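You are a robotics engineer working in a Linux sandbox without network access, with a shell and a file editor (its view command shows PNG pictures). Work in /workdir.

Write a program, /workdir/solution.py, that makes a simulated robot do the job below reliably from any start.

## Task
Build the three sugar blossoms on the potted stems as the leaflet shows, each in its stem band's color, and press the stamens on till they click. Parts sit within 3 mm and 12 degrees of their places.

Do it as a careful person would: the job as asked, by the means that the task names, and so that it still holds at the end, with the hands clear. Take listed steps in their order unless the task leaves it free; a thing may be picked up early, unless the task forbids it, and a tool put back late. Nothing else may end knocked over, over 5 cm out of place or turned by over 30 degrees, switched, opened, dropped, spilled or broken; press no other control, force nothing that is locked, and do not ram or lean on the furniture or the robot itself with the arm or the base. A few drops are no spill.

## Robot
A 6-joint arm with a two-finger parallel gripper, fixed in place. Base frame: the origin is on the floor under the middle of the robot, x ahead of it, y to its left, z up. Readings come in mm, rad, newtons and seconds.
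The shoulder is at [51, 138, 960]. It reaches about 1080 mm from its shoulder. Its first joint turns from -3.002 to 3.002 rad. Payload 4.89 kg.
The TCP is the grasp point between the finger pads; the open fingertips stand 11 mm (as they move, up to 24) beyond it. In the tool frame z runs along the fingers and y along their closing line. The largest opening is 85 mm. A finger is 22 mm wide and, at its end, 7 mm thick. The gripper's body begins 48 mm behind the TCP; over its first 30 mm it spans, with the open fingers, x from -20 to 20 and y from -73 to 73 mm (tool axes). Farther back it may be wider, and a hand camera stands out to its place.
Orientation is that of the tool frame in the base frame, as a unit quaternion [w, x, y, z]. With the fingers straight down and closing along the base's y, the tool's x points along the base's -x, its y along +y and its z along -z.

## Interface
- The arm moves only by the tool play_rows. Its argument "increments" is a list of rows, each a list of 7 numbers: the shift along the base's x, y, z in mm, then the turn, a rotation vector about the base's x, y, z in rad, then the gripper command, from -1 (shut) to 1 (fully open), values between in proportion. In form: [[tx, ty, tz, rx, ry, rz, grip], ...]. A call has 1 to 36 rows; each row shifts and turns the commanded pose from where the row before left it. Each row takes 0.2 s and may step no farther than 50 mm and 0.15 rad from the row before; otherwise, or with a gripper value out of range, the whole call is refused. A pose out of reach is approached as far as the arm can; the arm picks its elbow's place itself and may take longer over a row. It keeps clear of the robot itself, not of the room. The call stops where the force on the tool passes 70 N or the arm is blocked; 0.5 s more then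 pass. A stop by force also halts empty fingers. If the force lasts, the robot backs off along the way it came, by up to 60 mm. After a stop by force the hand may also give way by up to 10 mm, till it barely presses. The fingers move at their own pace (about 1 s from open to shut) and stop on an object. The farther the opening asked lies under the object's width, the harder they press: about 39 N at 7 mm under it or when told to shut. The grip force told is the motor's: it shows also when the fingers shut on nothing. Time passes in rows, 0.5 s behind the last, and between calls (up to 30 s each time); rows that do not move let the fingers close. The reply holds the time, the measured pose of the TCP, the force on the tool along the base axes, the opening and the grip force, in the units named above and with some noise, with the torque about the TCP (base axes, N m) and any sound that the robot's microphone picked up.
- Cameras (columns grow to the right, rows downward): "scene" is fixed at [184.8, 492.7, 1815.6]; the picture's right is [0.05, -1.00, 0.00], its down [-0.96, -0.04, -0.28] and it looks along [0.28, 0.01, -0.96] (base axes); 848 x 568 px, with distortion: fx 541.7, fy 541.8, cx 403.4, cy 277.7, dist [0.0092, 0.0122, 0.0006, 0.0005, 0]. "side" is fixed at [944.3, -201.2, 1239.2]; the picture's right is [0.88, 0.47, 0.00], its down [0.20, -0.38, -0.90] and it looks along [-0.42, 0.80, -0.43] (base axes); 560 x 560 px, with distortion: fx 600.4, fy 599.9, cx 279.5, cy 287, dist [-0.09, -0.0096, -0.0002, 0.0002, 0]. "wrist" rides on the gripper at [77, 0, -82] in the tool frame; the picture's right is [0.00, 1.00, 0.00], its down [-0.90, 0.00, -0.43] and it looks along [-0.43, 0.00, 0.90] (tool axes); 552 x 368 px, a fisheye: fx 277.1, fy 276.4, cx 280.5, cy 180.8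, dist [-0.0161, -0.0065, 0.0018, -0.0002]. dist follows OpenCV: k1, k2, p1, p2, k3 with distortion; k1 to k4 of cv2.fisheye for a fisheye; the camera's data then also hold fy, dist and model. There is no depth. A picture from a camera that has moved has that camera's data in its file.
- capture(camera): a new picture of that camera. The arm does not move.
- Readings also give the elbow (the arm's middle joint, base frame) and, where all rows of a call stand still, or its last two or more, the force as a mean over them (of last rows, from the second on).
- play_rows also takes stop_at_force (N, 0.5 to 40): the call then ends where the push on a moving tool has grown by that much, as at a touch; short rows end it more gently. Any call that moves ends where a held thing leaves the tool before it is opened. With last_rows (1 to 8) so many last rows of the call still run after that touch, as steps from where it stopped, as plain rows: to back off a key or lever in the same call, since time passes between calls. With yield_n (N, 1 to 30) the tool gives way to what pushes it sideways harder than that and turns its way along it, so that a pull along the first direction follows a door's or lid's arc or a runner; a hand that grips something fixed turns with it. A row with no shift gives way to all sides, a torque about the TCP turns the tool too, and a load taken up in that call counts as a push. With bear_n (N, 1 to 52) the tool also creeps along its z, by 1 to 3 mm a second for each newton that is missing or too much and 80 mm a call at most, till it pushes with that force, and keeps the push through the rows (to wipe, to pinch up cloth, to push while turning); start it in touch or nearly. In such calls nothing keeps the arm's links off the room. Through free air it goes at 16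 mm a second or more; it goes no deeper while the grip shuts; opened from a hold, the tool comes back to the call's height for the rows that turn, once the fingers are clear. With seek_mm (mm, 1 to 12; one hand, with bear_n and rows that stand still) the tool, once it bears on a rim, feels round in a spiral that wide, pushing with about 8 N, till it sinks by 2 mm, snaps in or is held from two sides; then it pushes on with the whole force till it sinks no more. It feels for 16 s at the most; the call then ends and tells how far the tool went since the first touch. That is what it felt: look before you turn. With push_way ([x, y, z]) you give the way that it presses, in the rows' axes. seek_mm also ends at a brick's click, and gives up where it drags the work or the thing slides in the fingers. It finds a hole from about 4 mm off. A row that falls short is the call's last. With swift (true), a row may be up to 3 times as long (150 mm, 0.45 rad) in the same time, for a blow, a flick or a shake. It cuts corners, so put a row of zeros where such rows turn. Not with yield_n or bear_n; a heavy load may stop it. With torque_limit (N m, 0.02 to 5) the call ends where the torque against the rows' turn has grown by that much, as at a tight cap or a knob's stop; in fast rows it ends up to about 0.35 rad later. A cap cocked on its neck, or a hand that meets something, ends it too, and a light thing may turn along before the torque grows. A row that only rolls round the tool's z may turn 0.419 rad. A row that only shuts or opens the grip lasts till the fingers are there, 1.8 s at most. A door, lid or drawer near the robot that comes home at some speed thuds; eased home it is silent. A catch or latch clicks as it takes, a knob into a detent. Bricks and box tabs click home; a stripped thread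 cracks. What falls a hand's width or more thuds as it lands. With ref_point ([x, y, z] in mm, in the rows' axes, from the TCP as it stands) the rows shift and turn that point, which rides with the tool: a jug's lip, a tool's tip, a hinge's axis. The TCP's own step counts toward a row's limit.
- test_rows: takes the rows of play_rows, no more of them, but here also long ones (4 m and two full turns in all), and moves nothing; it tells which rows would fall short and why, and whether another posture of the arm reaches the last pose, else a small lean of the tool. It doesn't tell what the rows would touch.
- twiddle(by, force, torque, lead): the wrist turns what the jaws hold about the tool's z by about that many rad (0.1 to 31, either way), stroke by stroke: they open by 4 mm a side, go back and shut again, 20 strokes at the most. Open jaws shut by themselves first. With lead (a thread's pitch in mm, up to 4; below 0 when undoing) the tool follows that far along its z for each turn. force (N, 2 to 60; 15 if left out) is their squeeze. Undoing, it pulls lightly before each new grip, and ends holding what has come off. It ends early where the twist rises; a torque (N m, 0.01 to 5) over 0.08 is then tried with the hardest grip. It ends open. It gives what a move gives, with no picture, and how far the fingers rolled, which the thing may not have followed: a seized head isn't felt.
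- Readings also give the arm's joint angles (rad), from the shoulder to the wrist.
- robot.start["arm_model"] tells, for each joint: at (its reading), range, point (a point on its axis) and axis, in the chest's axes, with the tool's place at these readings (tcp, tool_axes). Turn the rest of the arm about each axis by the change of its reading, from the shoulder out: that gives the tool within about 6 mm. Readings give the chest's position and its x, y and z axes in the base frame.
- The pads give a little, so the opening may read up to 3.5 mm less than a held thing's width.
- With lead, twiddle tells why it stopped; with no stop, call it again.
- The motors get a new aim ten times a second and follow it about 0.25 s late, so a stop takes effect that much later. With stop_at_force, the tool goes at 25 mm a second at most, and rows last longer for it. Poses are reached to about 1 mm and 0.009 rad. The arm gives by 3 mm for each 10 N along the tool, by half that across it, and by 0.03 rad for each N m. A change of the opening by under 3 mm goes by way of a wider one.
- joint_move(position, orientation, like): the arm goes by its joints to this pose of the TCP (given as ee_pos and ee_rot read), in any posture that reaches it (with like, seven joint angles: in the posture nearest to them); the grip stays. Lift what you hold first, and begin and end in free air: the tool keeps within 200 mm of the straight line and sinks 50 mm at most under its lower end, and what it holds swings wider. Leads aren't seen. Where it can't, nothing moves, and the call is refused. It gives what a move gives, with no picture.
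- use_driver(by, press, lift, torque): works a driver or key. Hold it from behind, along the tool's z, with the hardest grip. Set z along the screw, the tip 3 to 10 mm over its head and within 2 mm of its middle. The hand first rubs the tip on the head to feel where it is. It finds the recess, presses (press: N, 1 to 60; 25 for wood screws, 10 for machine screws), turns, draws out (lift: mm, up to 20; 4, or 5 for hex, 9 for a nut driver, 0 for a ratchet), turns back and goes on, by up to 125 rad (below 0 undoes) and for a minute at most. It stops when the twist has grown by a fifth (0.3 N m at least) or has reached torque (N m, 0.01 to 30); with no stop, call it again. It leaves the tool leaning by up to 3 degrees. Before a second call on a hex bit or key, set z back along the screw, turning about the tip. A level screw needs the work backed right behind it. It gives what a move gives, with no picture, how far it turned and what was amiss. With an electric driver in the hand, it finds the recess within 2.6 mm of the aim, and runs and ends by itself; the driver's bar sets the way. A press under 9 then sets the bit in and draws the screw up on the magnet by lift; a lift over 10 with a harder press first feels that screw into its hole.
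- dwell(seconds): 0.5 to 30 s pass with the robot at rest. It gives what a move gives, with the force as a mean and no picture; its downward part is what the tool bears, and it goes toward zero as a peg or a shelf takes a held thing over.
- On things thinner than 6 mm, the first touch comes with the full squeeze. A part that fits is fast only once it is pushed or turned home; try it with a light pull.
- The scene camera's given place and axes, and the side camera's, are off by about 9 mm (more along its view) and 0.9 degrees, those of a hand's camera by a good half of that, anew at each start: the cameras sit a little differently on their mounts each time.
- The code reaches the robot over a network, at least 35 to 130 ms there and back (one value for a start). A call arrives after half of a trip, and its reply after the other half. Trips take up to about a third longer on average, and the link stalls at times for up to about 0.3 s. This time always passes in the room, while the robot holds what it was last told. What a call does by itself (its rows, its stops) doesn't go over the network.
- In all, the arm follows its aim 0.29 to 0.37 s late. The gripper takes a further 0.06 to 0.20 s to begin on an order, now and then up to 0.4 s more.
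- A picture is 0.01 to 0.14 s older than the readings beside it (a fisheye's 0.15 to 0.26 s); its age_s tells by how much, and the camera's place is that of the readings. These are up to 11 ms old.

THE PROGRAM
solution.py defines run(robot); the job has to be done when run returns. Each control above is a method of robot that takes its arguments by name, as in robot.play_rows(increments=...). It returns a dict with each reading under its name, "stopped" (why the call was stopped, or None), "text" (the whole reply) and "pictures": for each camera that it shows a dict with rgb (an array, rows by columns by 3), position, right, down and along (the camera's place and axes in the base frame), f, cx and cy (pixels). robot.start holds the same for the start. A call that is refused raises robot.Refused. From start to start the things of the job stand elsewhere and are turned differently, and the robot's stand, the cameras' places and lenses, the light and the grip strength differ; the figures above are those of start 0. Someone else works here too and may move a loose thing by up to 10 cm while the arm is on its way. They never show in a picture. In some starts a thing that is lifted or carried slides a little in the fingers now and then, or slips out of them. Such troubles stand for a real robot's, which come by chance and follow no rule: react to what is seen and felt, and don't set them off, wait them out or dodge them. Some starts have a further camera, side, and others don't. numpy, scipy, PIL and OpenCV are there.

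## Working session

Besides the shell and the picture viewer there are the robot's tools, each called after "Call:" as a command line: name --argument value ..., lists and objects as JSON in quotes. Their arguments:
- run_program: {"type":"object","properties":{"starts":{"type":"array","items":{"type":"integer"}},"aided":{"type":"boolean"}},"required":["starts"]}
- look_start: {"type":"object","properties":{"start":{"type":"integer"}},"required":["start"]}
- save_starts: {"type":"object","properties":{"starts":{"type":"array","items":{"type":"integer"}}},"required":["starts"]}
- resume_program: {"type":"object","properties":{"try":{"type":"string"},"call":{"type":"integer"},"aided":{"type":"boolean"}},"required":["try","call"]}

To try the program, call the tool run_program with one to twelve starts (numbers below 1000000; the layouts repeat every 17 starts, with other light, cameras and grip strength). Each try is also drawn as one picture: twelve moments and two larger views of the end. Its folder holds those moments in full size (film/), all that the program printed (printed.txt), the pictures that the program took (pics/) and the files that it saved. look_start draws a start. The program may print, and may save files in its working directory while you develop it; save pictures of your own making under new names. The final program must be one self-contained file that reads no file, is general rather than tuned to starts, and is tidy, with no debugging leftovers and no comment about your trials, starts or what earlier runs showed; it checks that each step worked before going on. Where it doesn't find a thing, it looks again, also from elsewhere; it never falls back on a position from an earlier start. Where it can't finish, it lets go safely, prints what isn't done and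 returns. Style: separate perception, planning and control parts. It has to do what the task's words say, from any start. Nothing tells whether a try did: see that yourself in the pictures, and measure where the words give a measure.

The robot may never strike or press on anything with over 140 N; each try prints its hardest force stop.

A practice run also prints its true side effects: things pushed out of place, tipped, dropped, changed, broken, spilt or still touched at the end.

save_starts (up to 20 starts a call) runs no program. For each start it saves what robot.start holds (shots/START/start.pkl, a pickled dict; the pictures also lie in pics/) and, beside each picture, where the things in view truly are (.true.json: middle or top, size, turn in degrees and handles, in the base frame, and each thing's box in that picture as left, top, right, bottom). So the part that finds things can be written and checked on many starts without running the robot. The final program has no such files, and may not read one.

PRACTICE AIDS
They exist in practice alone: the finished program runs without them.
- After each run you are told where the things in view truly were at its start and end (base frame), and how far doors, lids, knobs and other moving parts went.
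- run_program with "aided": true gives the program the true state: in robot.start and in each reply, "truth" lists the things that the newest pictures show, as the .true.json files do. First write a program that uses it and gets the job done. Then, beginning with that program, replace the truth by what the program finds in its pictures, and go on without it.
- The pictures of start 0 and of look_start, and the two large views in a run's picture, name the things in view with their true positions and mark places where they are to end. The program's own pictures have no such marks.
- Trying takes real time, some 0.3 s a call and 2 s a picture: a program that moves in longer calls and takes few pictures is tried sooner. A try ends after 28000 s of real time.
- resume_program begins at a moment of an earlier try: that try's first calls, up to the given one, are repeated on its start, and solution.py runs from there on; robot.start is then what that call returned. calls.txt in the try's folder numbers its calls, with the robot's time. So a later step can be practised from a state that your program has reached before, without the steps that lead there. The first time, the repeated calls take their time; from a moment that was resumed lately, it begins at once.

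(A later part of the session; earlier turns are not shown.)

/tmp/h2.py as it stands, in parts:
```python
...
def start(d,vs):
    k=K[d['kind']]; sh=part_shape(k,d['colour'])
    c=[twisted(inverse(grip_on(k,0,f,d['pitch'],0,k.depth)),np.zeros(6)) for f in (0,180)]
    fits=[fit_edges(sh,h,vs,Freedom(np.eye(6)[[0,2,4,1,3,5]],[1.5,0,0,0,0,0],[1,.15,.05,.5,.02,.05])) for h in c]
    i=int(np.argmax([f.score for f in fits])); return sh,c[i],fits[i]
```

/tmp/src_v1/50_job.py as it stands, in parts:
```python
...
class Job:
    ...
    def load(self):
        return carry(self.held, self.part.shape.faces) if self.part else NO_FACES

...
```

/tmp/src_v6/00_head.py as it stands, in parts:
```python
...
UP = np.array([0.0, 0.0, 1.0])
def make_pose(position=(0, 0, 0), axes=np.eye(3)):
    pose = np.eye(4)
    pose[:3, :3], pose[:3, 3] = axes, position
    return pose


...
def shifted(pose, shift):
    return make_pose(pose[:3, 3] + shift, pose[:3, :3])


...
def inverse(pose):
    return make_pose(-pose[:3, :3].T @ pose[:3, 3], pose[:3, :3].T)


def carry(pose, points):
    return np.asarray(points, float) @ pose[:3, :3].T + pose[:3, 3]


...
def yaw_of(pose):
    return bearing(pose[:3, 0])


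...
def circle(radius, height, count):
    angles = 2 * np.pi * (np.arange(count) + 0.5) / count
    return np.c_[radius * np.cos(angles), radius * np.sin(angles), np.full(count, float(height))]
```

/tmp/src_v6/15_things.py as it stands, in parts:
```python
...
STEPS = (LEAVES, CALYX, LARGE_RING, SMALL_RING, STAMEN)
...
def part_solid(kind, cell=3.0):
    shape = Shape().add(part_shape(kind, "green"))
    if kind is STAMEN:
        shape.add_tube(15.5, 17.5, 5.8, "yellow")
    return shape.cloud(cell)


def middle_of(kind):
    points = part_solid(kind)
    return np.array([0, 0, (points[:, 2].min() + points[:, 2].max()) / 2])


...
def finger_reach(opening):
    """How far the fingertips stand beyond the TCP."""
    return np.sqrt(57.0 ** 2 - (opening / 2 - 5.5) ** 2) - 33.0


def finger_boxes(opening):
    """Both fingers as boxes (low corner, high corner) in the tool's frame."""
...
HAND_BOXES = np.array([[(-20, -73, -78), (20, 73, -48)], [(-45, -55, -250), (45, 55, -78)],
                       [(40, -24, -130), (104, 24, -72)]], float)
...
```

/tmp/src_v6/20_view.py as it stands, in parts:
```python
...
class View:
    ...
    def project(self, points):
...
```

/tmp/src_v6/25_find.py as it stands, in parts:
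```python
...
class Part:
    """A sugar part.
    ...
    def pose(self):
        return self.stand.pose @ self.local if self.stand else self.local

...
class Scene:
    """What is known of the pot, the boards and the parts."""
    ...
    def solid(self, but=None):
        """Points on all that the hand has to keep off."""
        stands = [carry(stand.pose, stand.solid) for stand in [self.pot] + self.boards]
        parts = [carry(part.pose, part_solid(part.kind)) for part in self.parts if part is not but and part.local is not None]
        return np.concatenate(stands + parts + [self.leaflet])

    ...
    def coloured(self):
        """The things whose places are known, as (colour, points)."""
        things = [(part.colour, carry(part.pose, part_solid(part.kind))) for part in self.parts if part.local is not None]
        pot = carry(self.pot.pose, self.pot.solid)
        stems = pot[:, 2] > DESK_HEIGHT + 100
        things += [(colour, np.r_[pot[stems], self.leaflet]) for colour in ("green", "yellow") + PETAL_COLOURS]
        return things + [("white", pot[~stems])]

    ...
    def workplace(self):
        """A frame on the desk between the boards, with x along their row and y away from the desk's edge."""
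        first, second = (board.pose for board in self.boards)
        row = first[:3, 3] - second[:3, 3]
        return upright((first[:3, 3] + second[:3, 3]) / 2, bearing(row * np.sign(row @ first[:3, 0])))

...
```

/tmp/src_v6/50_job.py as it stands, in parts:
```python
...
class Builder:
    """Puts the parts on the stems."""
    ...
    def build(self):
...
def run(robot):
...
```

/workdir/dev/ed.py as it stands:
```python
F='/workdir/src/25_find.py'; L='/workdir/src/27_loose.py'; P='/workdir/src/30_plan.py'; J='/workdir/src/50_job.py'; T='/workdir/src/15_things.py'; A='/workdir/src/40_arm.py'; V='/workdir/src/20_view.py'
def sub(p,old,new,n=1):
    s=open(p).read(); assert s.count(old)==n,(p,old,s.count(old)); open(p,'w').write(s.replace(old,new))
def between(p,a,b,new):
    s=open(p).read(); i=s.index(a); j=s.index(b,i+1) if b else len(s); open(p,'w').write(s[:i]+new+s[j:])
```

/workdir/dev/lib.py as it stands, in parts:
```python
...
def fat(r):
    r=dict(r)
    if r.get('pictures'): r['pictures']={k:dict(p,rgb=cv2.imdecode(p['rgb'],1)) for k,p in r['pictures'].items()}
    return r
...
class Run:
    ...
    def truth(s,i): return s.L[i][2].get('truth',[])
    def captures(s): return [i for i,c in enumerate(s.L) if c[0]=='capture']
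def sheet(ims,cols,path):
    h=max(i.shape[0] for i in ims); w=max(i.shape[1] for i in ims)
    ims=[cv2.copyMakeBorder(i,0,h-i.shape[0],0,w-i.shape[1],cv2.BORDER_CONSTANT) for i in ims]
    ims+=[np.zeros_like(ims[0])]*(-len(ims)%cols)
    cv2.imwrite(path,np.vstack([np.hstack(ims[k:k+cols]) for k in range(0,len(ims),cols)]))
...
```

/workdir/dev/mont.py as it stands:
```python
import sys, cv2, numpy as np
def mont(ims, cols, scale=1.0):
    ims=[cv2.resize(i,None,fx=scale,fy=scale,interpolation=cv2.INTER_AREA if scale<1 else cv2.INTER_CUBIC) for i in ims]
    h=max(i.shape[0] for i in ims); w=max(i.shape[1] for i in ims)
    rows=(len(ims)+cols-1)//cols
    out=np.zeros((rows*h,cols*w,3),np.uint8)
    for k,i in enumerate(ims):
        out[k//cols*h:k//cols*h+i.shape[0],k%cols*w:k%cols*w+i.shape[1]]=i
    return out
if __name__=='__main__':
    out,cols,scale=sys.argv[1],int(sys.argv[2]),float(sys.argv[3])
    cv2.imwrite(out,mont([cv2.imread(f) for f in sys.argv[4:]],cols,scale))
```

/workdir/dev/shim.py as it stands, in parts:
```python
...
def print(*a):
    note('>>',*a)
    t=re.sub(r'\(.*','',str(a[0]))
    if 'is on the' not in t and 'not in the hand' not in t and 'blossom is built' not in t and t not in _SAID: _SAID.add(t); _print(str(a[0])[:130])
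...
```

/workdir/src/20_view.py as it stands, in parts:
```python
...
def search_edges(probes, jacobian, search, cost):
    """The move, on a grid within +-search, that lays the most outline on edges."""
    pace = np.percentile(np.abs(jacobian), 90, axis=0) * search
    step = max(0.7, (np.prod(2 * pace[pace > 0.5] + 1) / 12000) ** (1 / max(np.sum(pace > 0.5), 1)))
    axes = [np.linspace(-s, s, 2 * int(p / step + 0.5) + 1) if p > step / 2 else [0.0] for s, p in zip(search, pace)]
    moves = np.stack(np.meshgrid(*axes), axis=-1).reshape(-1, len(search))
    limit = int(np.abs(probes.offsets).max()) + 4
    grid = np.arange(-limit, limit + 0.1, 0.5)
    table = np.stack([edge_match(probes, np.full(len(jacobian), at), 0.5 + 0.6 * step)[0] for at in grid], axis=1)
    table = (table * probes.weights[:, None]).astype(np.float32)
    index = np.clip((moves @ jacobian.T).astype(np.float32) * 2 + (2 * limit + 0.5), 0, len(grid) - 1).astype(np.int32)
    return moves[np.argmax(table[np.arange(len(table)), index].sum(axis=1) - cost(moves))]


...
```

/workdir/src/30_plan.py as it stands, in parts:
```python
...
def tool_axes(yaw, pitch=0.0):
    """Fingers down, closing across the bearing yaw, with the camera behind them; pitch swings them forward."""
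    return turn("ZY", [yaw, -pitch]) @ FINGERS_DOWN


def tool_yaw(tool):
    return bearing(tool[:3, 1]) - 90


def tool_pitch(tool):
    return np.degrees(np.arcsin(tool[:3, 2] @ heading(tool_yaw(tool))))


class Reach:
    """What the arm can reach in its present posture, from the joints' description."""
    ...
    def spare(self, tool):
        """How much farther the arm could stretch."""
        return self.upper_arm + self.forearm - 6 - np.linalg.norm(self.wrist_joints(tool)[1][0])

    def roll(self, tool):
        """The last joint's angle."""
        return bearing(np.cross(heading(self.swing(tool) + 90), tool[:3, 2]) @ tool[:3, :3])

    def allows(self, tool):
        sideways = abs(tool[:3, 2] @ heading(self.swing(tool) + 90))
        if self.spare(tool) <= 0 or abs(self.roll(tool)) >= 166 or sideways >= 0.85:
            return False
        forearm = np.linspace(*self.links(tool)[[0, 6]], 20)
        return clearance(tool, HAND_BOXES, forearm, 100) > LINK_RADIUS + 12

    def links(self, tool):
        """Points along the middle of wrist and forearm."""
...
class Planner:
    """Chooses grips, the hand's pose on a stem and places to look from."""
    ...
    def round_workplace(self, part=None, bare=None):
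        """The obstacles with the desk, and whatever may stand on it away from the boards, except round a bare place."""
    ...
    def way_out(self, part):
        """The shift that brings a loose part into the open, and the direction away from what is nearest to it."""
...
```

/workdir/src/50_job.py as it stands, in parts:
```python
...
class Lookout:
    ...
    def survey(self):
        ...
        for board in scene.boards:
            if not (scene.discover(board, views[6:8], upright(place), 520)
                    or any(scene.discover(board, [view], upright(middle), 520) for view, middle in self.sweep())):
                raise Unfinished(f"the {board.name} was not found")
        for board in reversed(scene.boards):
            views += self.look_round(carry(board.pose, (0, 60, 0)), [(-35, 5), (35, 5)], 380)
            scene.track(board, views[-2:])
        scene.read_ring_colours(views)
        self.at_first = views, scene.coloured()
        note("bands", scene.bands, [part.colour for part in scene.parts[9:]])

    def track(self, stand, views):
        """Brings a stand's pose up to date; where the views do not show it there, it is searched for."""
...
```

```bash
cd /workdir; cat > dev/replay.py <<'E'
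# replays a logged run through the current src; reports memory peaks per function
import sys,tracemalloc,resource
exec(open('/workdir/dev/lib.py').read())
def note(*a): pass
R=Run(sys.argv[1])
class Rob:
    class Refused(Exception): pass
    def __init__(s): s.i=0; s.start=fat(R.L[0][2])
    def __getattr__(s,n):
        def f(**k):
            s.i+=1
            if s.i>=len(R.L) or R.L[s.i][0]!=n: print('diverged at',s.i); raise KeyboardInterrupt
            return fat(R.L[s.i][2])
        return f
peaks={}
def watch(name,owner=None):
    f=getattr(owner,name) if owner else globals()[name]
    def g(*a,**k):
        base=tracemalloc.get_traced_memory()[0]; tracemalloc.reset_peak(); r=f(*a,**k)
        p=tracemalloc.get_traced_memory()[1]; peaks[name]=max(peaks.get(name,(0,0)),(round((p-base)/1e6),round(base/1e6))); return r
    setattr(owner,name,g) if owner else globals().__setitem__(name,g)
for n in 'search_edges probe_edges find_by_colour match_views spot_loose match_silhouettes'.split(): watch(n)
for n in 'choose_grip choose_pinch choose_drag choose_laying viewpoint close_up way_out'.split():
    if hasattr(Planner,n): watch(n,Planner)
print('rss before',resource.getrusage(0).ru_maxrss//1024)
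tracemalloc.start(); t=time.time(); _p=print
try: run(Rob())
except KeyboardInterrupt: pass
print(peaks,'rss',resource.getrusage(0).ru_maxrss//1024,time.time()-t)
E
python dev/replay.py 024_start209 | tail -5; python dev/story.py 024_start210 024_start219
```

```text
The yellow stamen is on the pink stem.
The purple blossom is built.
The pink blossom is built.
The white blossom is built.
{'find_by_colour': (49, 41), 'match_views': (21, 41), 'probe_edges': (18, 197), 'search_edges': (126, 205), 'choose_grip': (2, 180), 'viewpoint': (1, 180)} rss 528 60.12259340286255
== 024_start210
380 <a move was hindered : held thing left tool> fit(.42,.55 z15 t90) pinch(p-40 w11) =12 lay(p-66 t64) fit(.30,.44 z6 t90) pinch(p-30 w12) =13 lay(p-60 t60) fit(.30,.46 z6 t90) pinch(p-20 w12) =12 lay(p-66 t44) fit(.31,.21 z14 t90) pinch(p-40 w12) =0 <fingers missed yellow stamen.> fit(.31,.24 z16 t90) fit(.14,.15 z25 t90) pinch(p-20 w21) =4 <fingers missed yellow stamen.> fit(.35,.20 z13 t90) pinch(p-30 w11) =0 <fingers missed yellow stamen.> fit(.33,.22 z14 t90) pinch(p10 w18) =2 <fingers missed yellow stamen.> fit(.28,.41 z5 t90) pinch(p10 w21) =22 lay(p30 t80) fit(.37,.79 z10 t0) grip(p6 w13) =0 <fingers missed yellow stamen.> fit(.34,.72 z5 t90) pinch(p20 w9) =11 lay(p-60 t10) fit(.29,.53 z7 t0) grip(p18 w13) =13 OK@819
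== 024_start219
340 <a move was hindered : held thing left tool> fit(.27,.50 z9 t85) <Left for now: fingers cannot get at white small ring.>
387 <pink small ring met spindle's tip.> OK@416
427 <Left for now: fingers cannot get at white small ring.>
498 <yellow stamen met spindle's tip.> OK@523
535 <Left for now: fingers cannot get at white small ring.>
547 <Left for now: fingers cannot get at white small ring.>
```

```bash
cd /workdir; cat > /tmp/e1.py <<'E'
exec(open('/workdir/dev/ed.py').read())
sub(V,'''    index = np.clip((moves @ jacobian.T).astype(np.float32) * 2 + (2 * limit + 0.5), 0, len(grid) - 1).astype(np.int32)
    return moves[np.argmax(table[np.arange(len(table)), index].sum(axis=1) - cost(moves))]
''','''    scores = []
    for block in np.array_split(moves, len(moves) * len(table) // 500000 + 1):
        index = np.clip((block @ jacobian.T).astype(np.float32) * 2 + (2 * limit + 0.5), 0, len(grid) - 1)
        scores.append(table[np.arange(len(table)), index.astype(np.int32)].sum(axis=1))
    return moves[np.argmax(np.concatenate(scores) - cost(moves))]
''')
sub(J,'''        self.at_first = views, scene.coloured()
''','''        self.at_first = views, scene.coloured()
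        for view in views:
            view.cache.clear()
''')
E
python /tmp/e1.py; python dev/replay.py 024_start209 | tail -2; sed -n '/^33[5-9] /,/^38[0-9] /p' runs/024_start219/notes.txt | cut -c1-260 | head -50
```

```text
The white blossom is built.
{'find_by_colour': (49, 41), 'match_views': (21, 41), 'probe_edges': (18, 53), 'search_edges': (9, 65), 'choose_grip': (2, 36), 'viewpoint': (1, 36)} rss 345 54.82115173339844
336 t530 gripped 40.40 17.80 [0.07 0.07 1.12] [0.03 0.19 0.08]
337 t530 held white small ring True edge 0.41 [0.41] [-0.4   0.04 -0.08 -0.51 -0.63 -0.01]
340 t535 !! play_rows ['heard: thud', 'stopped in row 5: the held thing left the tool; the commanded pose is now the measured one'] [428.2, 673.7, 1014.1] 33.90
340 t535 >> Trying again: a move was hindered (stopped in row 5: the held thing left the tool; the commanded pose is now the measured one).
341 t537 >> Trying again: the white small ring is not in the hand.
343 t539 confirm pot edge 0.39 583.32 colour 0.57 0.59 [566.8  648.18 749.99] 19.52
343 t539 part white small ring edge 0.13 95.38 colour 0.34 1.00 moved [2.2  2.33 0.06] 26.56 [0.12 0.12 0.13 0.13 0.12 0.11]
345 t541 confirm pot edge 0.41 1067.66 colour 0.61 0.67 [566.61 648.3  750.1 ] 19.67
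345 t541 part white small ring edge 0.10 192.78 colour 0.52 1.00 moved [2.05 2.31 0.25] 7.46 [0.1  0.1  0.09 0.07 0.1  0.1 ]
353 t558 confirm pot edge 0.33 2016.70 colour 0.61 0.87 [568.25 648.67 749.81] 19.46
353 t558 confirm board of petals edge 0.41 179.97 colour 0.88 1.00 [343.84 791.14 748.21] -46.75
353 t558 candidate white small ring 0.36 [557.39 720.2  788.  ] 0.25 0.02
353 t558 candidate white small ring 0.25 [366.03 688.31 780.  ] 0.17 0.13
353 t558 candidate white small ring 0.19 [354.07 720.2  756.  ] 0.17 0.15
353 t558 candidate white small ring 0.16 [310.22 768.04 772.  ] 0.15 0.16
353 t558 candidate white small ring 0.15 [421.85 756.08 788.  ] 0.12 0.09
353 t558 candidate white small ring 0.11 [358.06 823.86 780.  ] 0.08 0.10
353 t558 candidate white small ring 0.11 [389.95 712.23 756.  ] 0.10 0.12
353 t558 candidate white small ring 0.10 [425.83 787.98 756.  ] 0.11 0.09
353 t558 candidate white small ring 0.09 [453.74 764.06 756.  ] 0.08 0.06
356 t569 loose white small ring cover 0.50 edge 0.27 [577.03 726.45 759.46] 84.65 [(80, 0.42), (80, 0.41), (80, 0.37), (180, 0.36), (180, 0.35)]
356 t569 grip cost inf
356 t569 pinch cost inf 5354
356 t569 drag cost inf [-18.    31.18   0.  ]
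356 t569 >> Left for now: the fingers cannot get at the white small ring.
356 t569 grip cost 0.05
356 t569 pick pink small ring True yaw 61.25 pitch 0.00 rel 0.00 40.50 52.50
359 t600 confirm board of petals edge 0.52 63.60 colour 0.92 1.00 [344.58 790.25 748.2 ] -46.65
359 t600 confirm pot edge 0.42 211.17 colour 0.65 0.23 [568.91 647.11 749.81] 19.14
361 t604 part pink small ring edge 0.45 178.30 colour 0.86 1.00 moved [-0.05  0.87  0.51] -0.38 [0.45 0.45 0.26 0.28 0.28 0.45]
365 t610 gripped 40.30 16.70 [ 0.11  0.   -0.02] [0.01 0.27 0.08]
366 t610 held pink small ring True edge 0.41 [0.41] [-0.87 -0.22 -0.05  0.33 -0.87 -0.11]
372 t620 held pink small ring False edge 0.41 [0.41 0.42 0.22 0.07 0.42 0.17 0.12] [-0.01 -0.05  0.22  0.13  0.81 -0.31]
372 t620 confirm pot edge 0.41 1370.96 colour 0.66 0.67 [565.93 647.73 749.88] 19.59
374 t623 held pink small ring False edge 0.36 [0.36 0.14 0.15 0.07 0.19 0.13 0.09] [ 0.03  0.12 -0.19  0.69 -1.13  1.41]
374 t623 stays pot 0.44 519.71 [0.51 0.73 0.01]
374 t623 spindle 1 edge 0.37 63.45 moved [-0.01 -0.02 -0.12] [0.11 0.12 0.23]
380 t631 probe [ 0.24 -0.06 -2.65] [-0.31 -0.16  0.89]
```

View /workdir/runs/024_start219/film.png

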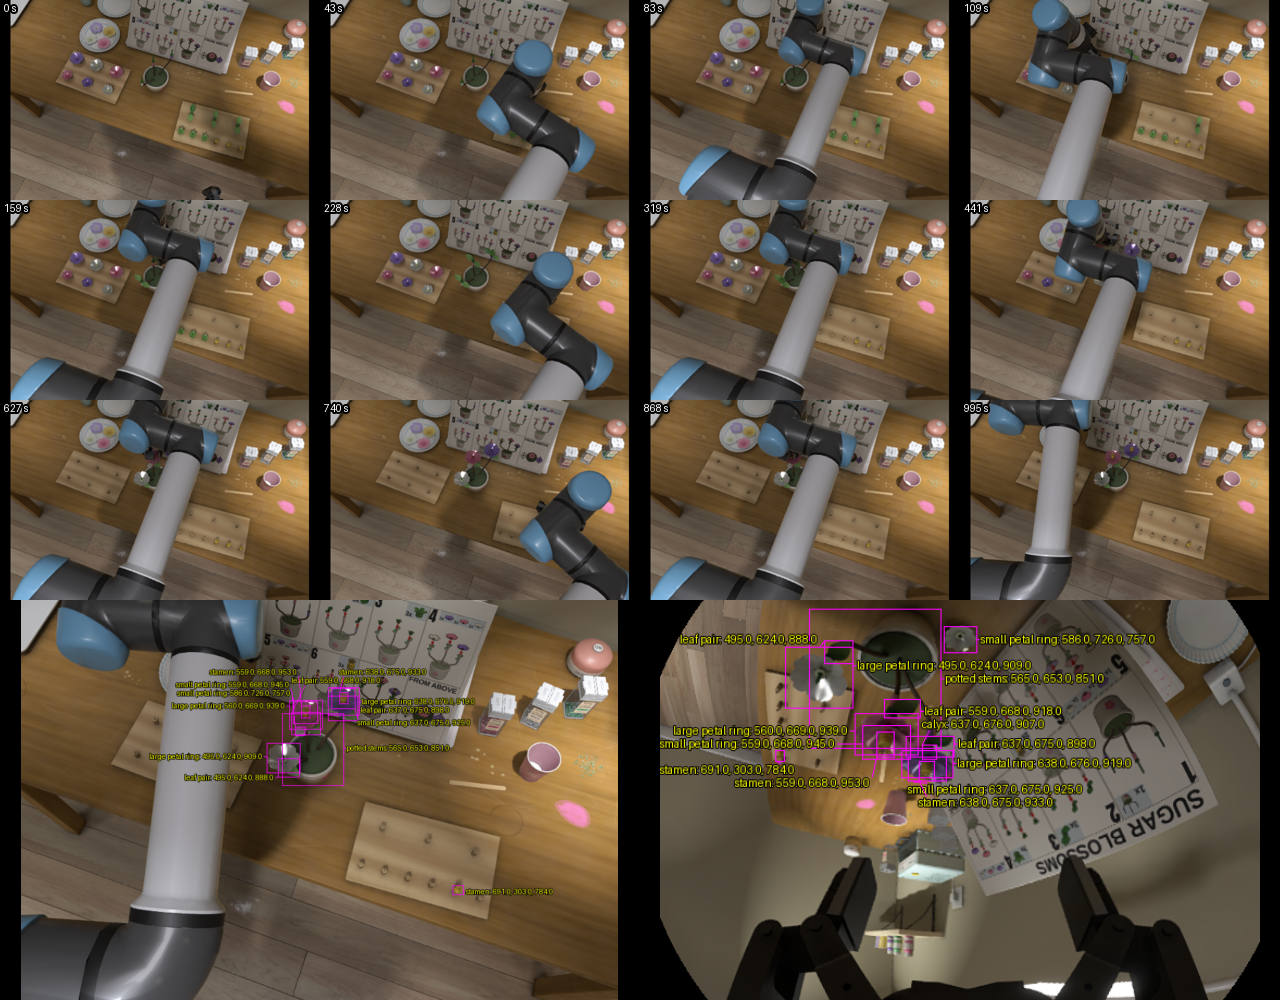

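```bash
cd /workdir; cat > /tmp/v1.py <<'E'
exec(open('/workdir/dev/lib.py').read())
R=Run('024_start219')
cs=[i for i in R.captures() if 346<=i<=357]
ims=[]
for i in cs:
    v=R.view(i); im=(np.clip(v.rgb/np.percentile(v.rgb,99),0,1)**0.7*255).astype(np.uint8)[:,:,::-1].copy()
    p=v.project(np.array([586,726,757.])); cv2.circle(im,tuple(p.astype(int)),22,(0,0,255),1); cv2.putText(im,str(i),(5,20),0,0.7,(0,255,255),2); ims.append(im)
    print(i,v.tool[:3,3],tool_yaw(v.tool),tool_pitch(v.tool),[ (t['centre'],t.get('size'),t.get('yaw')) for t in R.truth(i) if t['name'].startswith('small') and t['centre'][2]<770])
sheet(ims,3,'/tmp/a.png')
E
python /tmp/v1.py; grep -n "grip cost inf" -B8 -A3 runs/024_start219/notes.txt | cut -c1-230 | sed -n 14,70p
```

```text
347 [ 264.66  677.6  1008.53] 3.5699282001480697 9.578673454638615 [([586.0, 726.0, 757.0], [43.0, 41.0, 14.0], 79.0)]
349 [ 361.76  614.95 1007.76] 63.55192318308451 -0.5576636296517399 [([586.0, 726.0, 757.0], [43.0, 41.0, 14.0], 79.0)]
351 [ 470.63  570.97 1008.56] -236.32310646366707 9.27137120253934 [([586.0, 726.0, 757.0], [43.0, 41.0, 14.0], 79.0)]
353 [ 398.64  691.07 1005.81] 63.810011009871175 -20.398153659426583 [([586.0, 726.0, 757.0], [43.0, 41.0, 14.0], 79.0)]
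356 [506.09 730.64 918.3 ] -14.636977886346628 35.79762192877039 [([586.0, 726.0, 757.0], [43.0, 41.0, 14.0], 79.0)]
292-416 t678 part pink small ring edge 0.25 108.57 colour 0.59 1.00 moved [0.31 0.68 0.12] 1.77 [0.25 0.25 0.16 0.15 0.15 0.25]
293-416 t678 >> The pink small ring is on the pink stem.
294-424 t694 confirm pot edge 0.38 1847.83 colour 0.72 0.77 [567.12 648.51 749.7 ] 19.56
295-424 t694 candidate white small ring 0.78 [590.17 735.55 764.  ] 0.54 0.02
296-424 t694 candidate white small ring 0.51 [535.77 676.68 909.5 ] 0.53 0.06
297-424 t694 candidate white small ring 0.30 [558.65 723.73 788.  ] 0.22 0.02
298-424 t694 candidate white small ring 0.21 [452.29 751.31 756.  ] 0.17 0.09
299-427 t704 loose white small ring cover 0.53 edge 0.37 [586.61 725.03 753.52] 3.41 [(0, 0.53), (0, 0.51), (180, 0.47), (0, 0.45), (180, 0.45)]
300:427 t704 grip cost inf
301-427 t704 pinch cost inf 15297
302-427 t704 drag cost inf [-18.    31.18   0.  ]
303-427 t704 >> Left for now: the fingers cannot get at the white small ring.
--
371-523 t880 >> The yellow stamen is on the pink stem.
372-532 t897 confirm pot edge 0.37 1864.20 colour 0.69 0.69 [566.39 647.93 749.66] 19.80
373-532 t897 candidate white small ring 0.61 [583.06 736.91 764.  ] 0.42 0.02
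374-532 t897 candidate white small ring 0.39 [551.56 695.73 869.26] 0.40 0.03
375-532 t897 candidate white small ring 0.21 [457.   748.73 772.  ] 0.16 0.10
376-532 t897 candidate white small ring 0.18 [559.42 713.28 788.  ] 0.14 0.02
377-532 t897 candidate white small ring 0.18 [529.44 664.82 940.73] 0.17 0.07
378-535 t906 loose white small ring cover 0.42 edge 0.37 [586.59 724.81 753.06] 2.70 [(0, 0.5), (0, 0.48), (0, 0.42), (180, 0.42), (0, 0.41)]
379:535 t906 grip cost inf
380-535 t906 pinch cost inf 15598
381-535 t906 drag cost inf [-18.    31.18   0.  ]
382-535 t906 >> Left for now: the fingers cannot get at the white small ring.
383-544 t953 confirm pot edge 0.35 2310.51 colour 0.68 0.88 [566.45 648.03 749.5 ] 19.77
384-544 t953 candidate white small ring 0.63 [582.96 736.68 764.  ] 0.44 0.02
385-544 t953 candidate white small ring 0.24 [526.76 659.37 949.5 ] 0.23 0.07
386-544 t953 candidate white small ring 0.21 [456.9 748.5 772. ] 0.16 0.11
387-544 t953 candidate white small ring 0.17 [551.64 695.84 860.17] 0.13 0.02
388-544 t953 candidate white small ring 0.16 [555.38 716.99 788.  ] 0.13 0.02
389-547 t962 loose white small ring cover 0.42 edge 0.35 [586.32 724.77 753.31] 2.66 [(0, 0.48), (0, 0.46), (180, 0.41), (0, 0.4), (180, 0.39)]
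390:547 t962 grip cost inf
391-547 t962 pinch cost inf 15946
392-547 t962 drag cost inf [-18.    31.18   0.  ]
393-547 t962 >> Left for now: the fingers cannot get at the white small ring.
```

View /tmp/a.png

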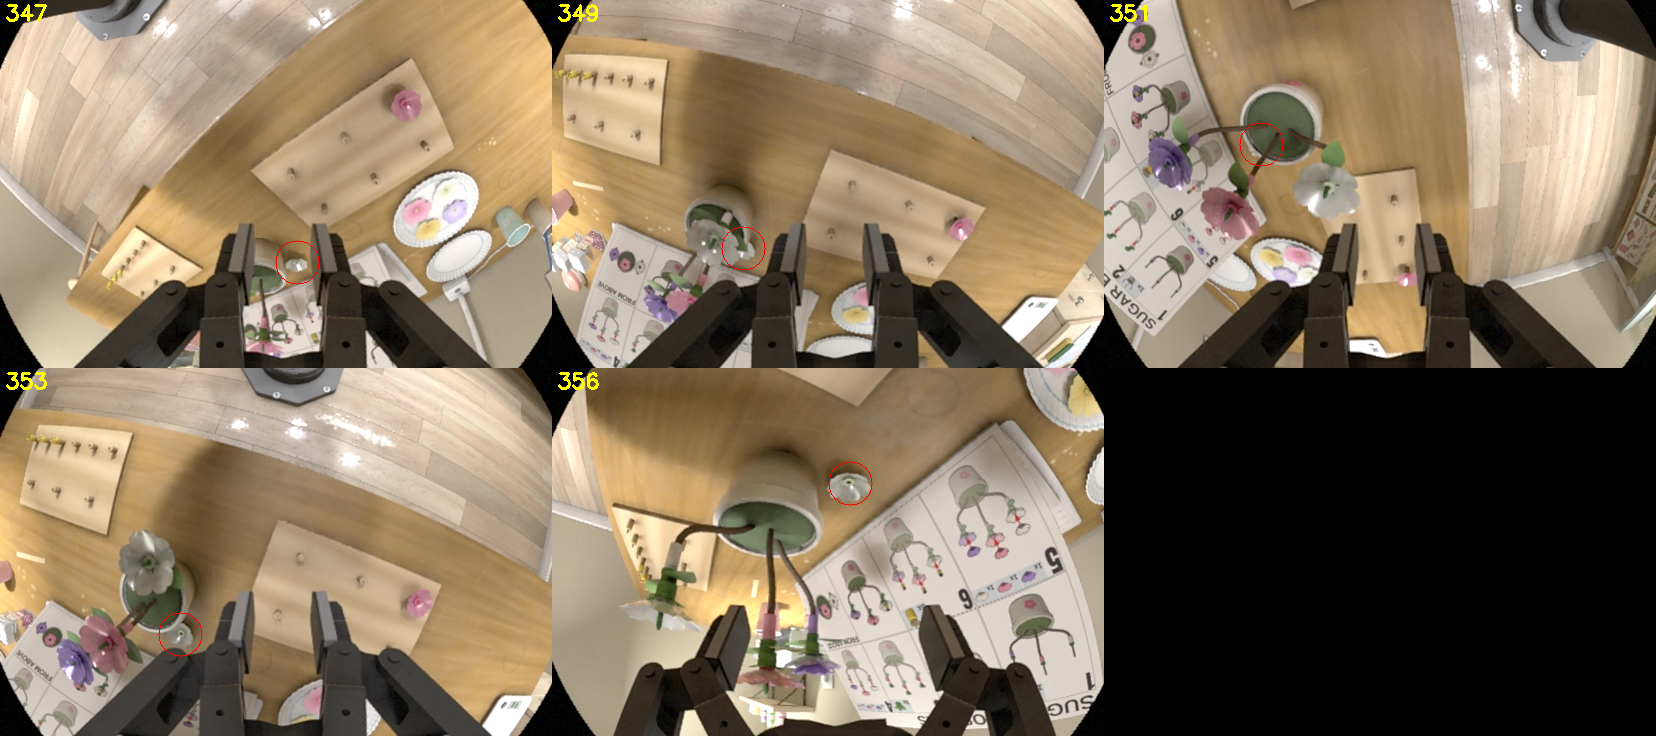

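```bash
cd /workdir; cat > dev/snap.py <<'E'
# replays a logged run up to a call, and pickles the scene as the planner had it when it gave up / at that call
import sys
exec(open('/workdir/dev/lib.py').read())
def note(*a): pass
R=Run(sys.argv[1]); N=int(sys.argv[2])
class Rob:
    class Refused(Exception): pass
    def __init__(s): s.i=0; s.start=fat(R.L[0][2])
    def __getattr__(s,n):
        def f(**k):
            s.i+=1
            if s.i>N or R.L[s.i][0]!=n: print('stopped at',s.i); raise KeyboardInterrupt
            return fat(R.L[s.i][2])
        return f
b=Builder(Rob())
try: b.build()
except KeyboardInterrupt: pass
sc=b.scene
pickle.dump(dict(start={k:v for k,v in R.L[0][2].items() if k!='pictures'},pot=sc.pot.pose,boards=[x.pose for x in sc.boards],leaflet=sc.leaflet,bands=sc.bands,
  parts=[(STEPS.index(p.kind),p.colour,None if p.stand is None else ([sc.pot]+sc.boards).index(p.stand),p.local) for p in sc.parts]),open(sys.argv[3],'wb'))
E
cat >> dev/lib.py <<'E'
def load_snap(path):
    d=pickle.load(open(path,'rb')); sc=Scene(); sc.pot.pose=d['pot']; sc.leaflet=d['leaflet']; sc.bands=d['bands']
    for b,p in zip(sc.boards,d['boards']): b.pose=p
    sc.parts=[Part(STEPS[k],c,None if s is None else ([sc.pot]+sc.boards)[s],l) for k,c,s,l in d['parts']]
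    return sc,Reach(d['start'])
E
python dev/snap.py 024_start219 427 /tmp/s219.pkl | tail -2
cat > /tmp/v2.py <<'E'
exec(open('/workdir/dev/lib.py').read())
sc,Re=load_snap('/tmp/s219.pkl'); P=Planner(sc,Re)
part=[p for p in sc.parts if p.stand is None and p.local is not None][0]
W=sc.workplace(); print(part,carry(inverse(W),part.pose[:3,3]),'pot',carry(inverse(W),sc.pot.pose[:3,3]),yaw_of(sc.pot.pose)-yaw_of(W),'shoulder',carry(inverse(W),Re.shoulder),'yaw',yaw_of(W))
L=carry(inverse(W),sc.leaflet); print('leaflet',L.min(0),L.max(0), L[L[:,2]<3][[0,-1]])
pts=carry(inverse(W),P.round_workplace(part,part.pose[:3,3])); pts=pts[pts[:,2]>3]
im=np.full((900,1200,3),255,np.uint8)
for x,y,z in pts[np.argsort(pts[:,2])]: cv2.circle(im,(int(600+1.5*x),int(650-1.5*y)),2,(int(255-min(z,255)),0,int(min(z,255))),-1)
for x,y,z in carry(inverse(W)@part.pose,part_solid(part.kind)): cv2.circle(im,(int(600+1.5*x),int(650-1.5*y)),1,(0,200,0),-1)
cv2.imwrite('/tmp/a.png',im)
E
python /tmp/v2.py
```

```text
Left for now: the fingers cannot get at the white small ring.
stopped at 428
white small ring [-61.03 150.24  -1.91] pot [-13.13  87.26   0.95] 71.36883211800848 shoulder [ 183.23 -712.32  211.36] yaw -51.808291413363776
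leaflet [-233.02  190.3     1.26] [212.92 387.46 261.06] [[-216.32  190.3     1.26]
 [ 212.92  238.38    1.26]]
```

View /tmp/a.png

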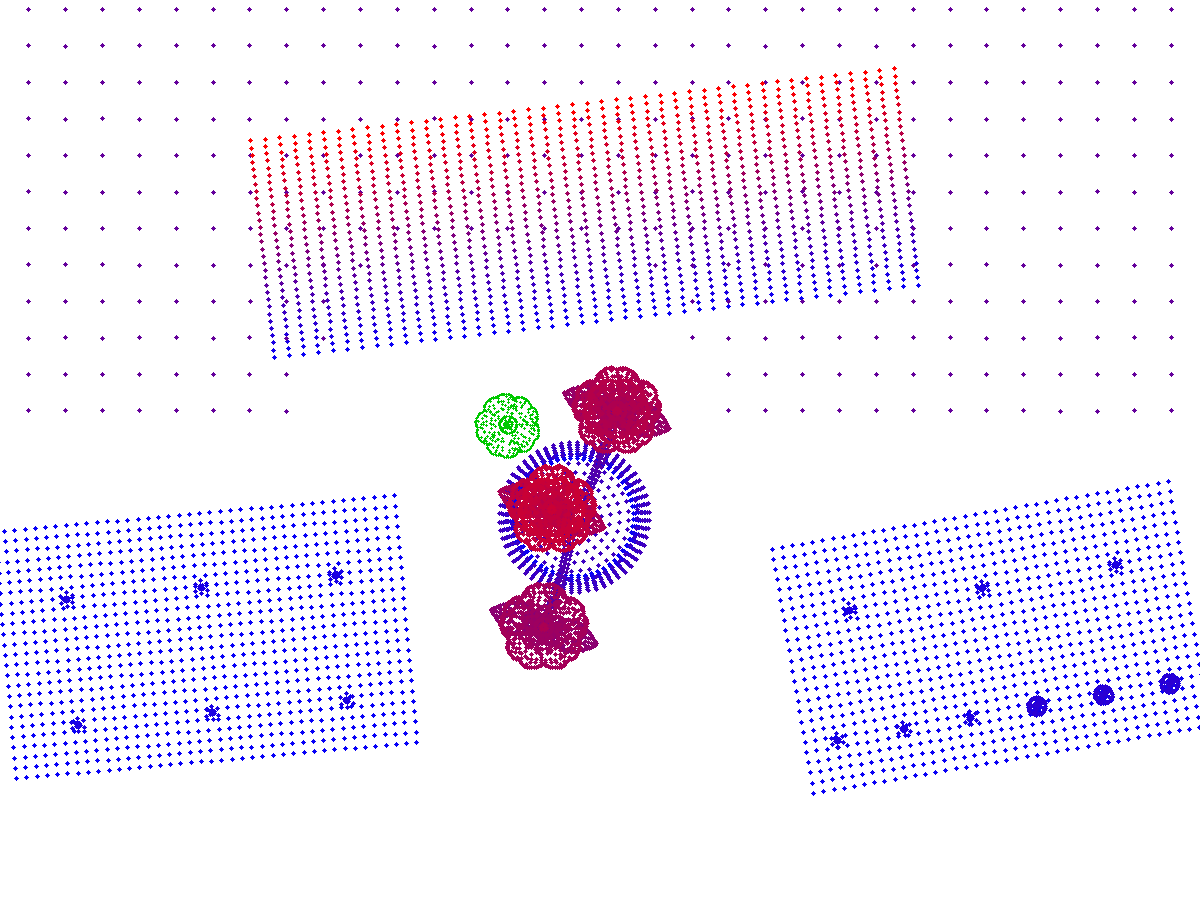

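```bash
cd /workdir; cat > /tmp/v3.py <<'E'
exec(open('/workdir/dev/lib.py').read())
sc,Re=load_snap('/tmp/s219.pkl'); P=Planner(sc,Re)
part=[p for p in sc.parts if p.stand is None and p.local is not None][0]
W=sc.workplace(); wy=yaw_of(W)
body, middle = carry(part.pose, part_solid(part.kind)), carry(part.pose, middle_of(part.kind))
pts=P.round_workplace(part,middle); known=sc.solid(but=part); shift,away=P.way_out(part)
def nearest(tool,boxes,points):
    local=carry(inverse(tool),points)[:,None]; d=np.sqrt(np.sum(np.maximum(np.maximum(boxes[:,0]-local,local-boxes[:,1]),0)**2,-1)); i,j=np.unravel_index(d.argmin(),d.shape); return '%.0f@box%d%s'%(d.min(),j,np.round(carry(inverse(W),points[i])).astype(int))
for pitch in (0,15,30,-30,-45,-60):
  for yaw in (range(-45,46,15) if pitch>=0 else range(135,226,15)):
    axes=tool_axes(wy+yaw,pitch); spot=middle
    under = body[np.linalg.norm(body[:, :2] - spot[:2], axis=1) < 4]
    touch = make_pose(under[np.argmax(under[:, 2])] - axes @ (11 * np.sign(pitch), 0, finger_reach(0)), axes); t=shifted(touch,3*UP)
    D=cdist(Re.links(t),pts); i,j=np.unravel_index(D.argmin(),D.shape)
    print(pitch,yaw,Re.allows(t),'spare %.0f roll %.0f'%(Re.spare(t),Re.roll(t)),'fing',nearest(t,finger_boxes(0),pts),'hand',nearest(t,HAND_BOXES,pts),'link %.0f'%(D.min()-60),i,np.round(carry(inverse(W),pts[j])))
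E
python /tmp/v3.py
```

```text
0 -45 True spare 20 roll -142 fing 7@box0[-61 159   0] hand 0@box1[  8 157 114] link 14 9 [-37.  73. 202.]
0 -30 True spare 20 roll -127 fing 6@box5[-58 117  66] hand 0@box1[ -9 155 150] link 14 9 [-37.  73. 202.]
0 -15 True spare 20 roll -112 fing 0@box5[-55 121  66] hand 0@box1[-30  96 140] link 14 9 [-37.  73. 202.]
0 0 True spare 20 roll -97 fing 0@box5[-50 125  59] hand 0@box1[-33  98 141] link 14 9 [-37.  73. 202.]
0 15 True spare 20 roll -82 fing 0@box5[-40 130  53] hand 0@box0[-24  91  97] link 14 9 [-37.  73. 202.]
0 30 True spare 20 roll -67 fing 0@box5[-37 135  66] hand 0@box0[-20  92  80] link 14 9 [-37.  73. 202.]
0 45 True spare 20 roll -52 fing 0@box5[-46 128  59] hand 0@box0[ -3 119  79] link 14 9 [-37.  73. 202.]
15 -45 False spare -35 roll -145 fing 9@box0[-61 159   0] hand 0@box1[-21 165 151] link 25 8 [-16. 108. 202.]
15 -30 False spare -25 roll -131 fing 8@box0[-61 159   0] hand 3@box1[-23 172 151] link 21 8 [-31.  95. 202.]
15 -15 False spare -12 roll -116 fing 3@box5[-54 121  59] hand 0@box1[-62  98 171] link 16 8 [-32.  92. 202.]
15 0 True spare 3 roll -101 fing 0@box5[-50 125  59] hand 0@box1[-59  98 170] link 9 8 [-36.  73. 202.]
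15 15 True spare 18 roll -86 fing 0@box5[-46 128  59] hand 0@box1[-56  97 170] link 6 8 [-36.  73. 202.]
15 30 True spare 34 roll -70 fing 0@box5[-42 132  66] hand 0@box0[-20  92  83] link 5 8 [-27.  73. 202.]
15 45 True spare 48 roll -54 fing 0@box5[-46 128  59] hand 0@box0[-20  92  80] link 8 8 [-27.  73. 202.]
30 -45 False spare -101 roll -150 fing 9@box0[-61 159   0] hand 0@box2[-161  226   52] link 23 5 [-11.  94. 202.]
30 -30 False spare -80 roll -137 fing 8@box0[-61 159   0] hand 0@box2[-171  225   52] link 13 5 [-13.  84. 202.]
30 -15 False spare -53 roll -123 fing 7@box0[-61 159   0] hand 0@box2[-184  208  100] link 7 5 [-25.  73. 202.]
30 0 False spare -21 roll -107 fing 7@box0[-61 159   0] hand 1@box2[-209  159  100] link -5 6 [-30.  93. 202.]
30 15 True spare 12 roll -90 fing 4@box5[-55 121  66] hand 9@box0[-66  80  66] link -17 6 [-27.  73. 202.]
30 30 True spare 44 roll -73 fing 0@box5[-51 125  66] hand 0@box0[-65  74  66] link -10 6 [-21.  67. 195.]
30 45 True spare 73 roll -55 fing 0@box5[-46 128  59] hand 0@box0[-66  96  66] link -11 8 [-58.  -5. 165.]
-30 135 False spare -101 roll 30 fing 9@box3[-61 159   0] hand 0@box2[-51 109 170] link 23 5 [-11.  94. 202.]
-30 150 False spare -80 roll 43 fing 8@box3[-61 159   0] hand 2@box2[-16 156 175] link 13 5 [-13.  84. 202.]
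-30 165 False spare -53 roll 57 fing 7@box3[-61 159   0] hand 0@box2[ -9 155 150] link 7 5 [-25.  73. 202.]
-30 180 False spare -21 roll 73 fing 7@box3[-61 159   0] hand 0@box2[-12 158 150] link -5 6 [-30.  93. 202.]
-30 195 True spare 12 roll 90 fing 4@box2[-55 121  66] hand 0@box2[-12 158 150] link -17 6 [-27.  73. 202.]
-30 210 True spare 44 roll 107 fing 0@box2[-51 125  66] hand 0@box0[-65  74  66] link -10 6 [-21.  67. 195.]
-30 225 True spare 73 roll 125 fing 0@box2[-46 128  59] hand 0@box0[-66  96  66] link -11 8 [-58.  -5. 165.]
-45 135 False spare -165 roll 24 fing 9@box3[-61 159   0] hand 0@box1[-113  236   60] link -33 10 [-189.  300.  186.]
-45 150 False spare -135 roll 35 fing 8@box3[-61 159   0] hand 0@box1[-123  235   60] link -6 4 [-27.  73. 202.]
-45 165 False spare -95 roll 49 fing 7@box3[-61 159   0] hand 0@box0[-103  237   60] link -15 5 [-51.  83. 202.]
-45 180 False spare -47 roll 65 fing 7@box3[-61 159   0] hand 1@box1[-184  208  100] link -16 6 [-61.  98. 195.]
-45 195 False spare 2 roll 85 fing 7@box3[-61 159   0] hand 0@box1[-209  159  100] link -27 6 [-53.  74. 195.]
-45 210 False spare 47 roll 106 fing 5@box2[-57 116  59] hand 0@box0[-65  74  66] link -41 6 [-65.  13. 165.]
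-45 225 True spare 85 roll 126 fing 0@box2[-54 121  59] hand 0@box0[-63  75  53] link -49 6 [-32. -12. 165.]
-60 135 False spare -225 roll 16 fing 1@box5[-102  232   52] hand 0@box1[-160  216   35] link -29 4 [-38. 114. 202.]
-60 150 False spare -190 roll 25 fing 8@box3[-61 159   0] hand 0@box1[-150  217   35] link -36 4 [-53.  91. 202.]
-60 165 False spare -140 roll 36 fing 7@box3[-61 159   0] hand 0@box1[-160  216   35] link -14 4 [-52.  73. 195.]
-60 180 False spare -78 roll 53 fing 7@box3[-61 159   0] hand 0@box0[-141  223   43] link -16 4 [-60.  -3. 165.]
-60 195 False spare -11 roll 77 fing 7@box3[-61 159   0] hand 0@box1[-209  159   50] link -26 5 [-61.   1. 165.]
-60 210 False spare 42 roll 107 fing 7@box3[-61 159   0] hand 4@box0[-63  69  66] link -22 6 [-68.  19. 141.]
-60 225 True spare 80 roll 133 fing 3@box2[-59 111  53] hand 0@box0[-54  61  46] link -2 6 [-41.  12. 111.]
```

```bash
cd /workdir; ls runs | sed 's/_start.*//' | sort | uniq -c | tr '\n' ' '; echo; for d in runs/*; do if [ -f $d/notes.txt ] && ! grep -q INJECT $d/notes.txt; then n=$(grep -c -E "held thing left|not in the hand|come loose|turned in the" $d/notes.txt); [ $n -gt 0 ] && echo "$d $n | $(grep -m1 -E 'held thing left|not in the hand|come loose|turned in the' $d/notes.txt | cut -c1-60) | $(grep -m1 -E 'is not in the hand' $d/notes.txt | cut -c1-80) | $(grep -m1 ' loose ' $d/notes.txt | cut -c1-100) | $(grep -c 'blossom is built' $d/notes.txt)"; fi; done; for d in runs/*; do if [ -f $d/notes.txt ] && ! grep -q INJECT $d/notes.txt; then echo -n "${d#runs/} "; fi; done
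```

```text
      1 002       1 003       1 004       1 005       1 006       1 007       1 008       1 009       1 010       8 011      12 012       6 013       4 014       8 015       8 016       6 017       5 018       4 019       1 020       1 021       8 022       1 023      12 024 
runs/011_start2 3 | 289 t423 !! play_rows ['heard: thud', 'stopped in row 8: the | 293 t427 >> Not finished: the pink large ring is not in the hand: 49.8. |  | 0
runs/012_start13 3 | 187 t290 !! play_rows ['heard: thud', 'stopped in row 9: the | 187 t290 >> Trying again: the green calyx is not in the hand. |  | 0
runs/012_start9 3 | 416 t557 !! play_rows ['heard: thud', 'stopped in row 8: the | 416 t557 >> Trying again: the yellow stamen is not in the hand. |  | 0
runs/024_start210 4 | 380 t650 !! play_rows ['heard: thud, thud', 'stopped in row  | 381 t651 >> Trying again: the yellow stamen is not in the hand. | 404 t704 loose yellow stamen cover 0.55 edge 0.42 [595.69 635.51 764.69] 90.00 [(90, 0.59), (90, 0.5 | 3
runs/024_start219 3 | 340 t535 !! play_rows ['heard: thud', 'stopped in row 5: the | 341 t537 >> Trying again: the white small ring is not in the hand. | 356 t569 loose white small ring cover 0.50 edge 0.27 [577.03 726.45 759.46] 84.65 [(80, 0.42), (80,  | 2
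010_start0 011_start1 011_start2 011_start3 011_start4 011_start5 011_start6 011_start7 011_start8 012_start1 012_start10 012_start11 012_start12 012_start13 012_start14 012_start15 012_start16 012_start2 012_start5 012_start6 012_start9 013_start0 013_start11 013_start3 013_start4 013_start7 013_start8 015_start102 015_start103 015_start104 015_start105 015_start106 015_start107 015_start108 015_start109 023_start15 024_start209 024_start210 024_start211 024_start212 024_start213 024_start214 024_start215 024_start216 024_start217 024_start218 024_start219 024_start220 
```

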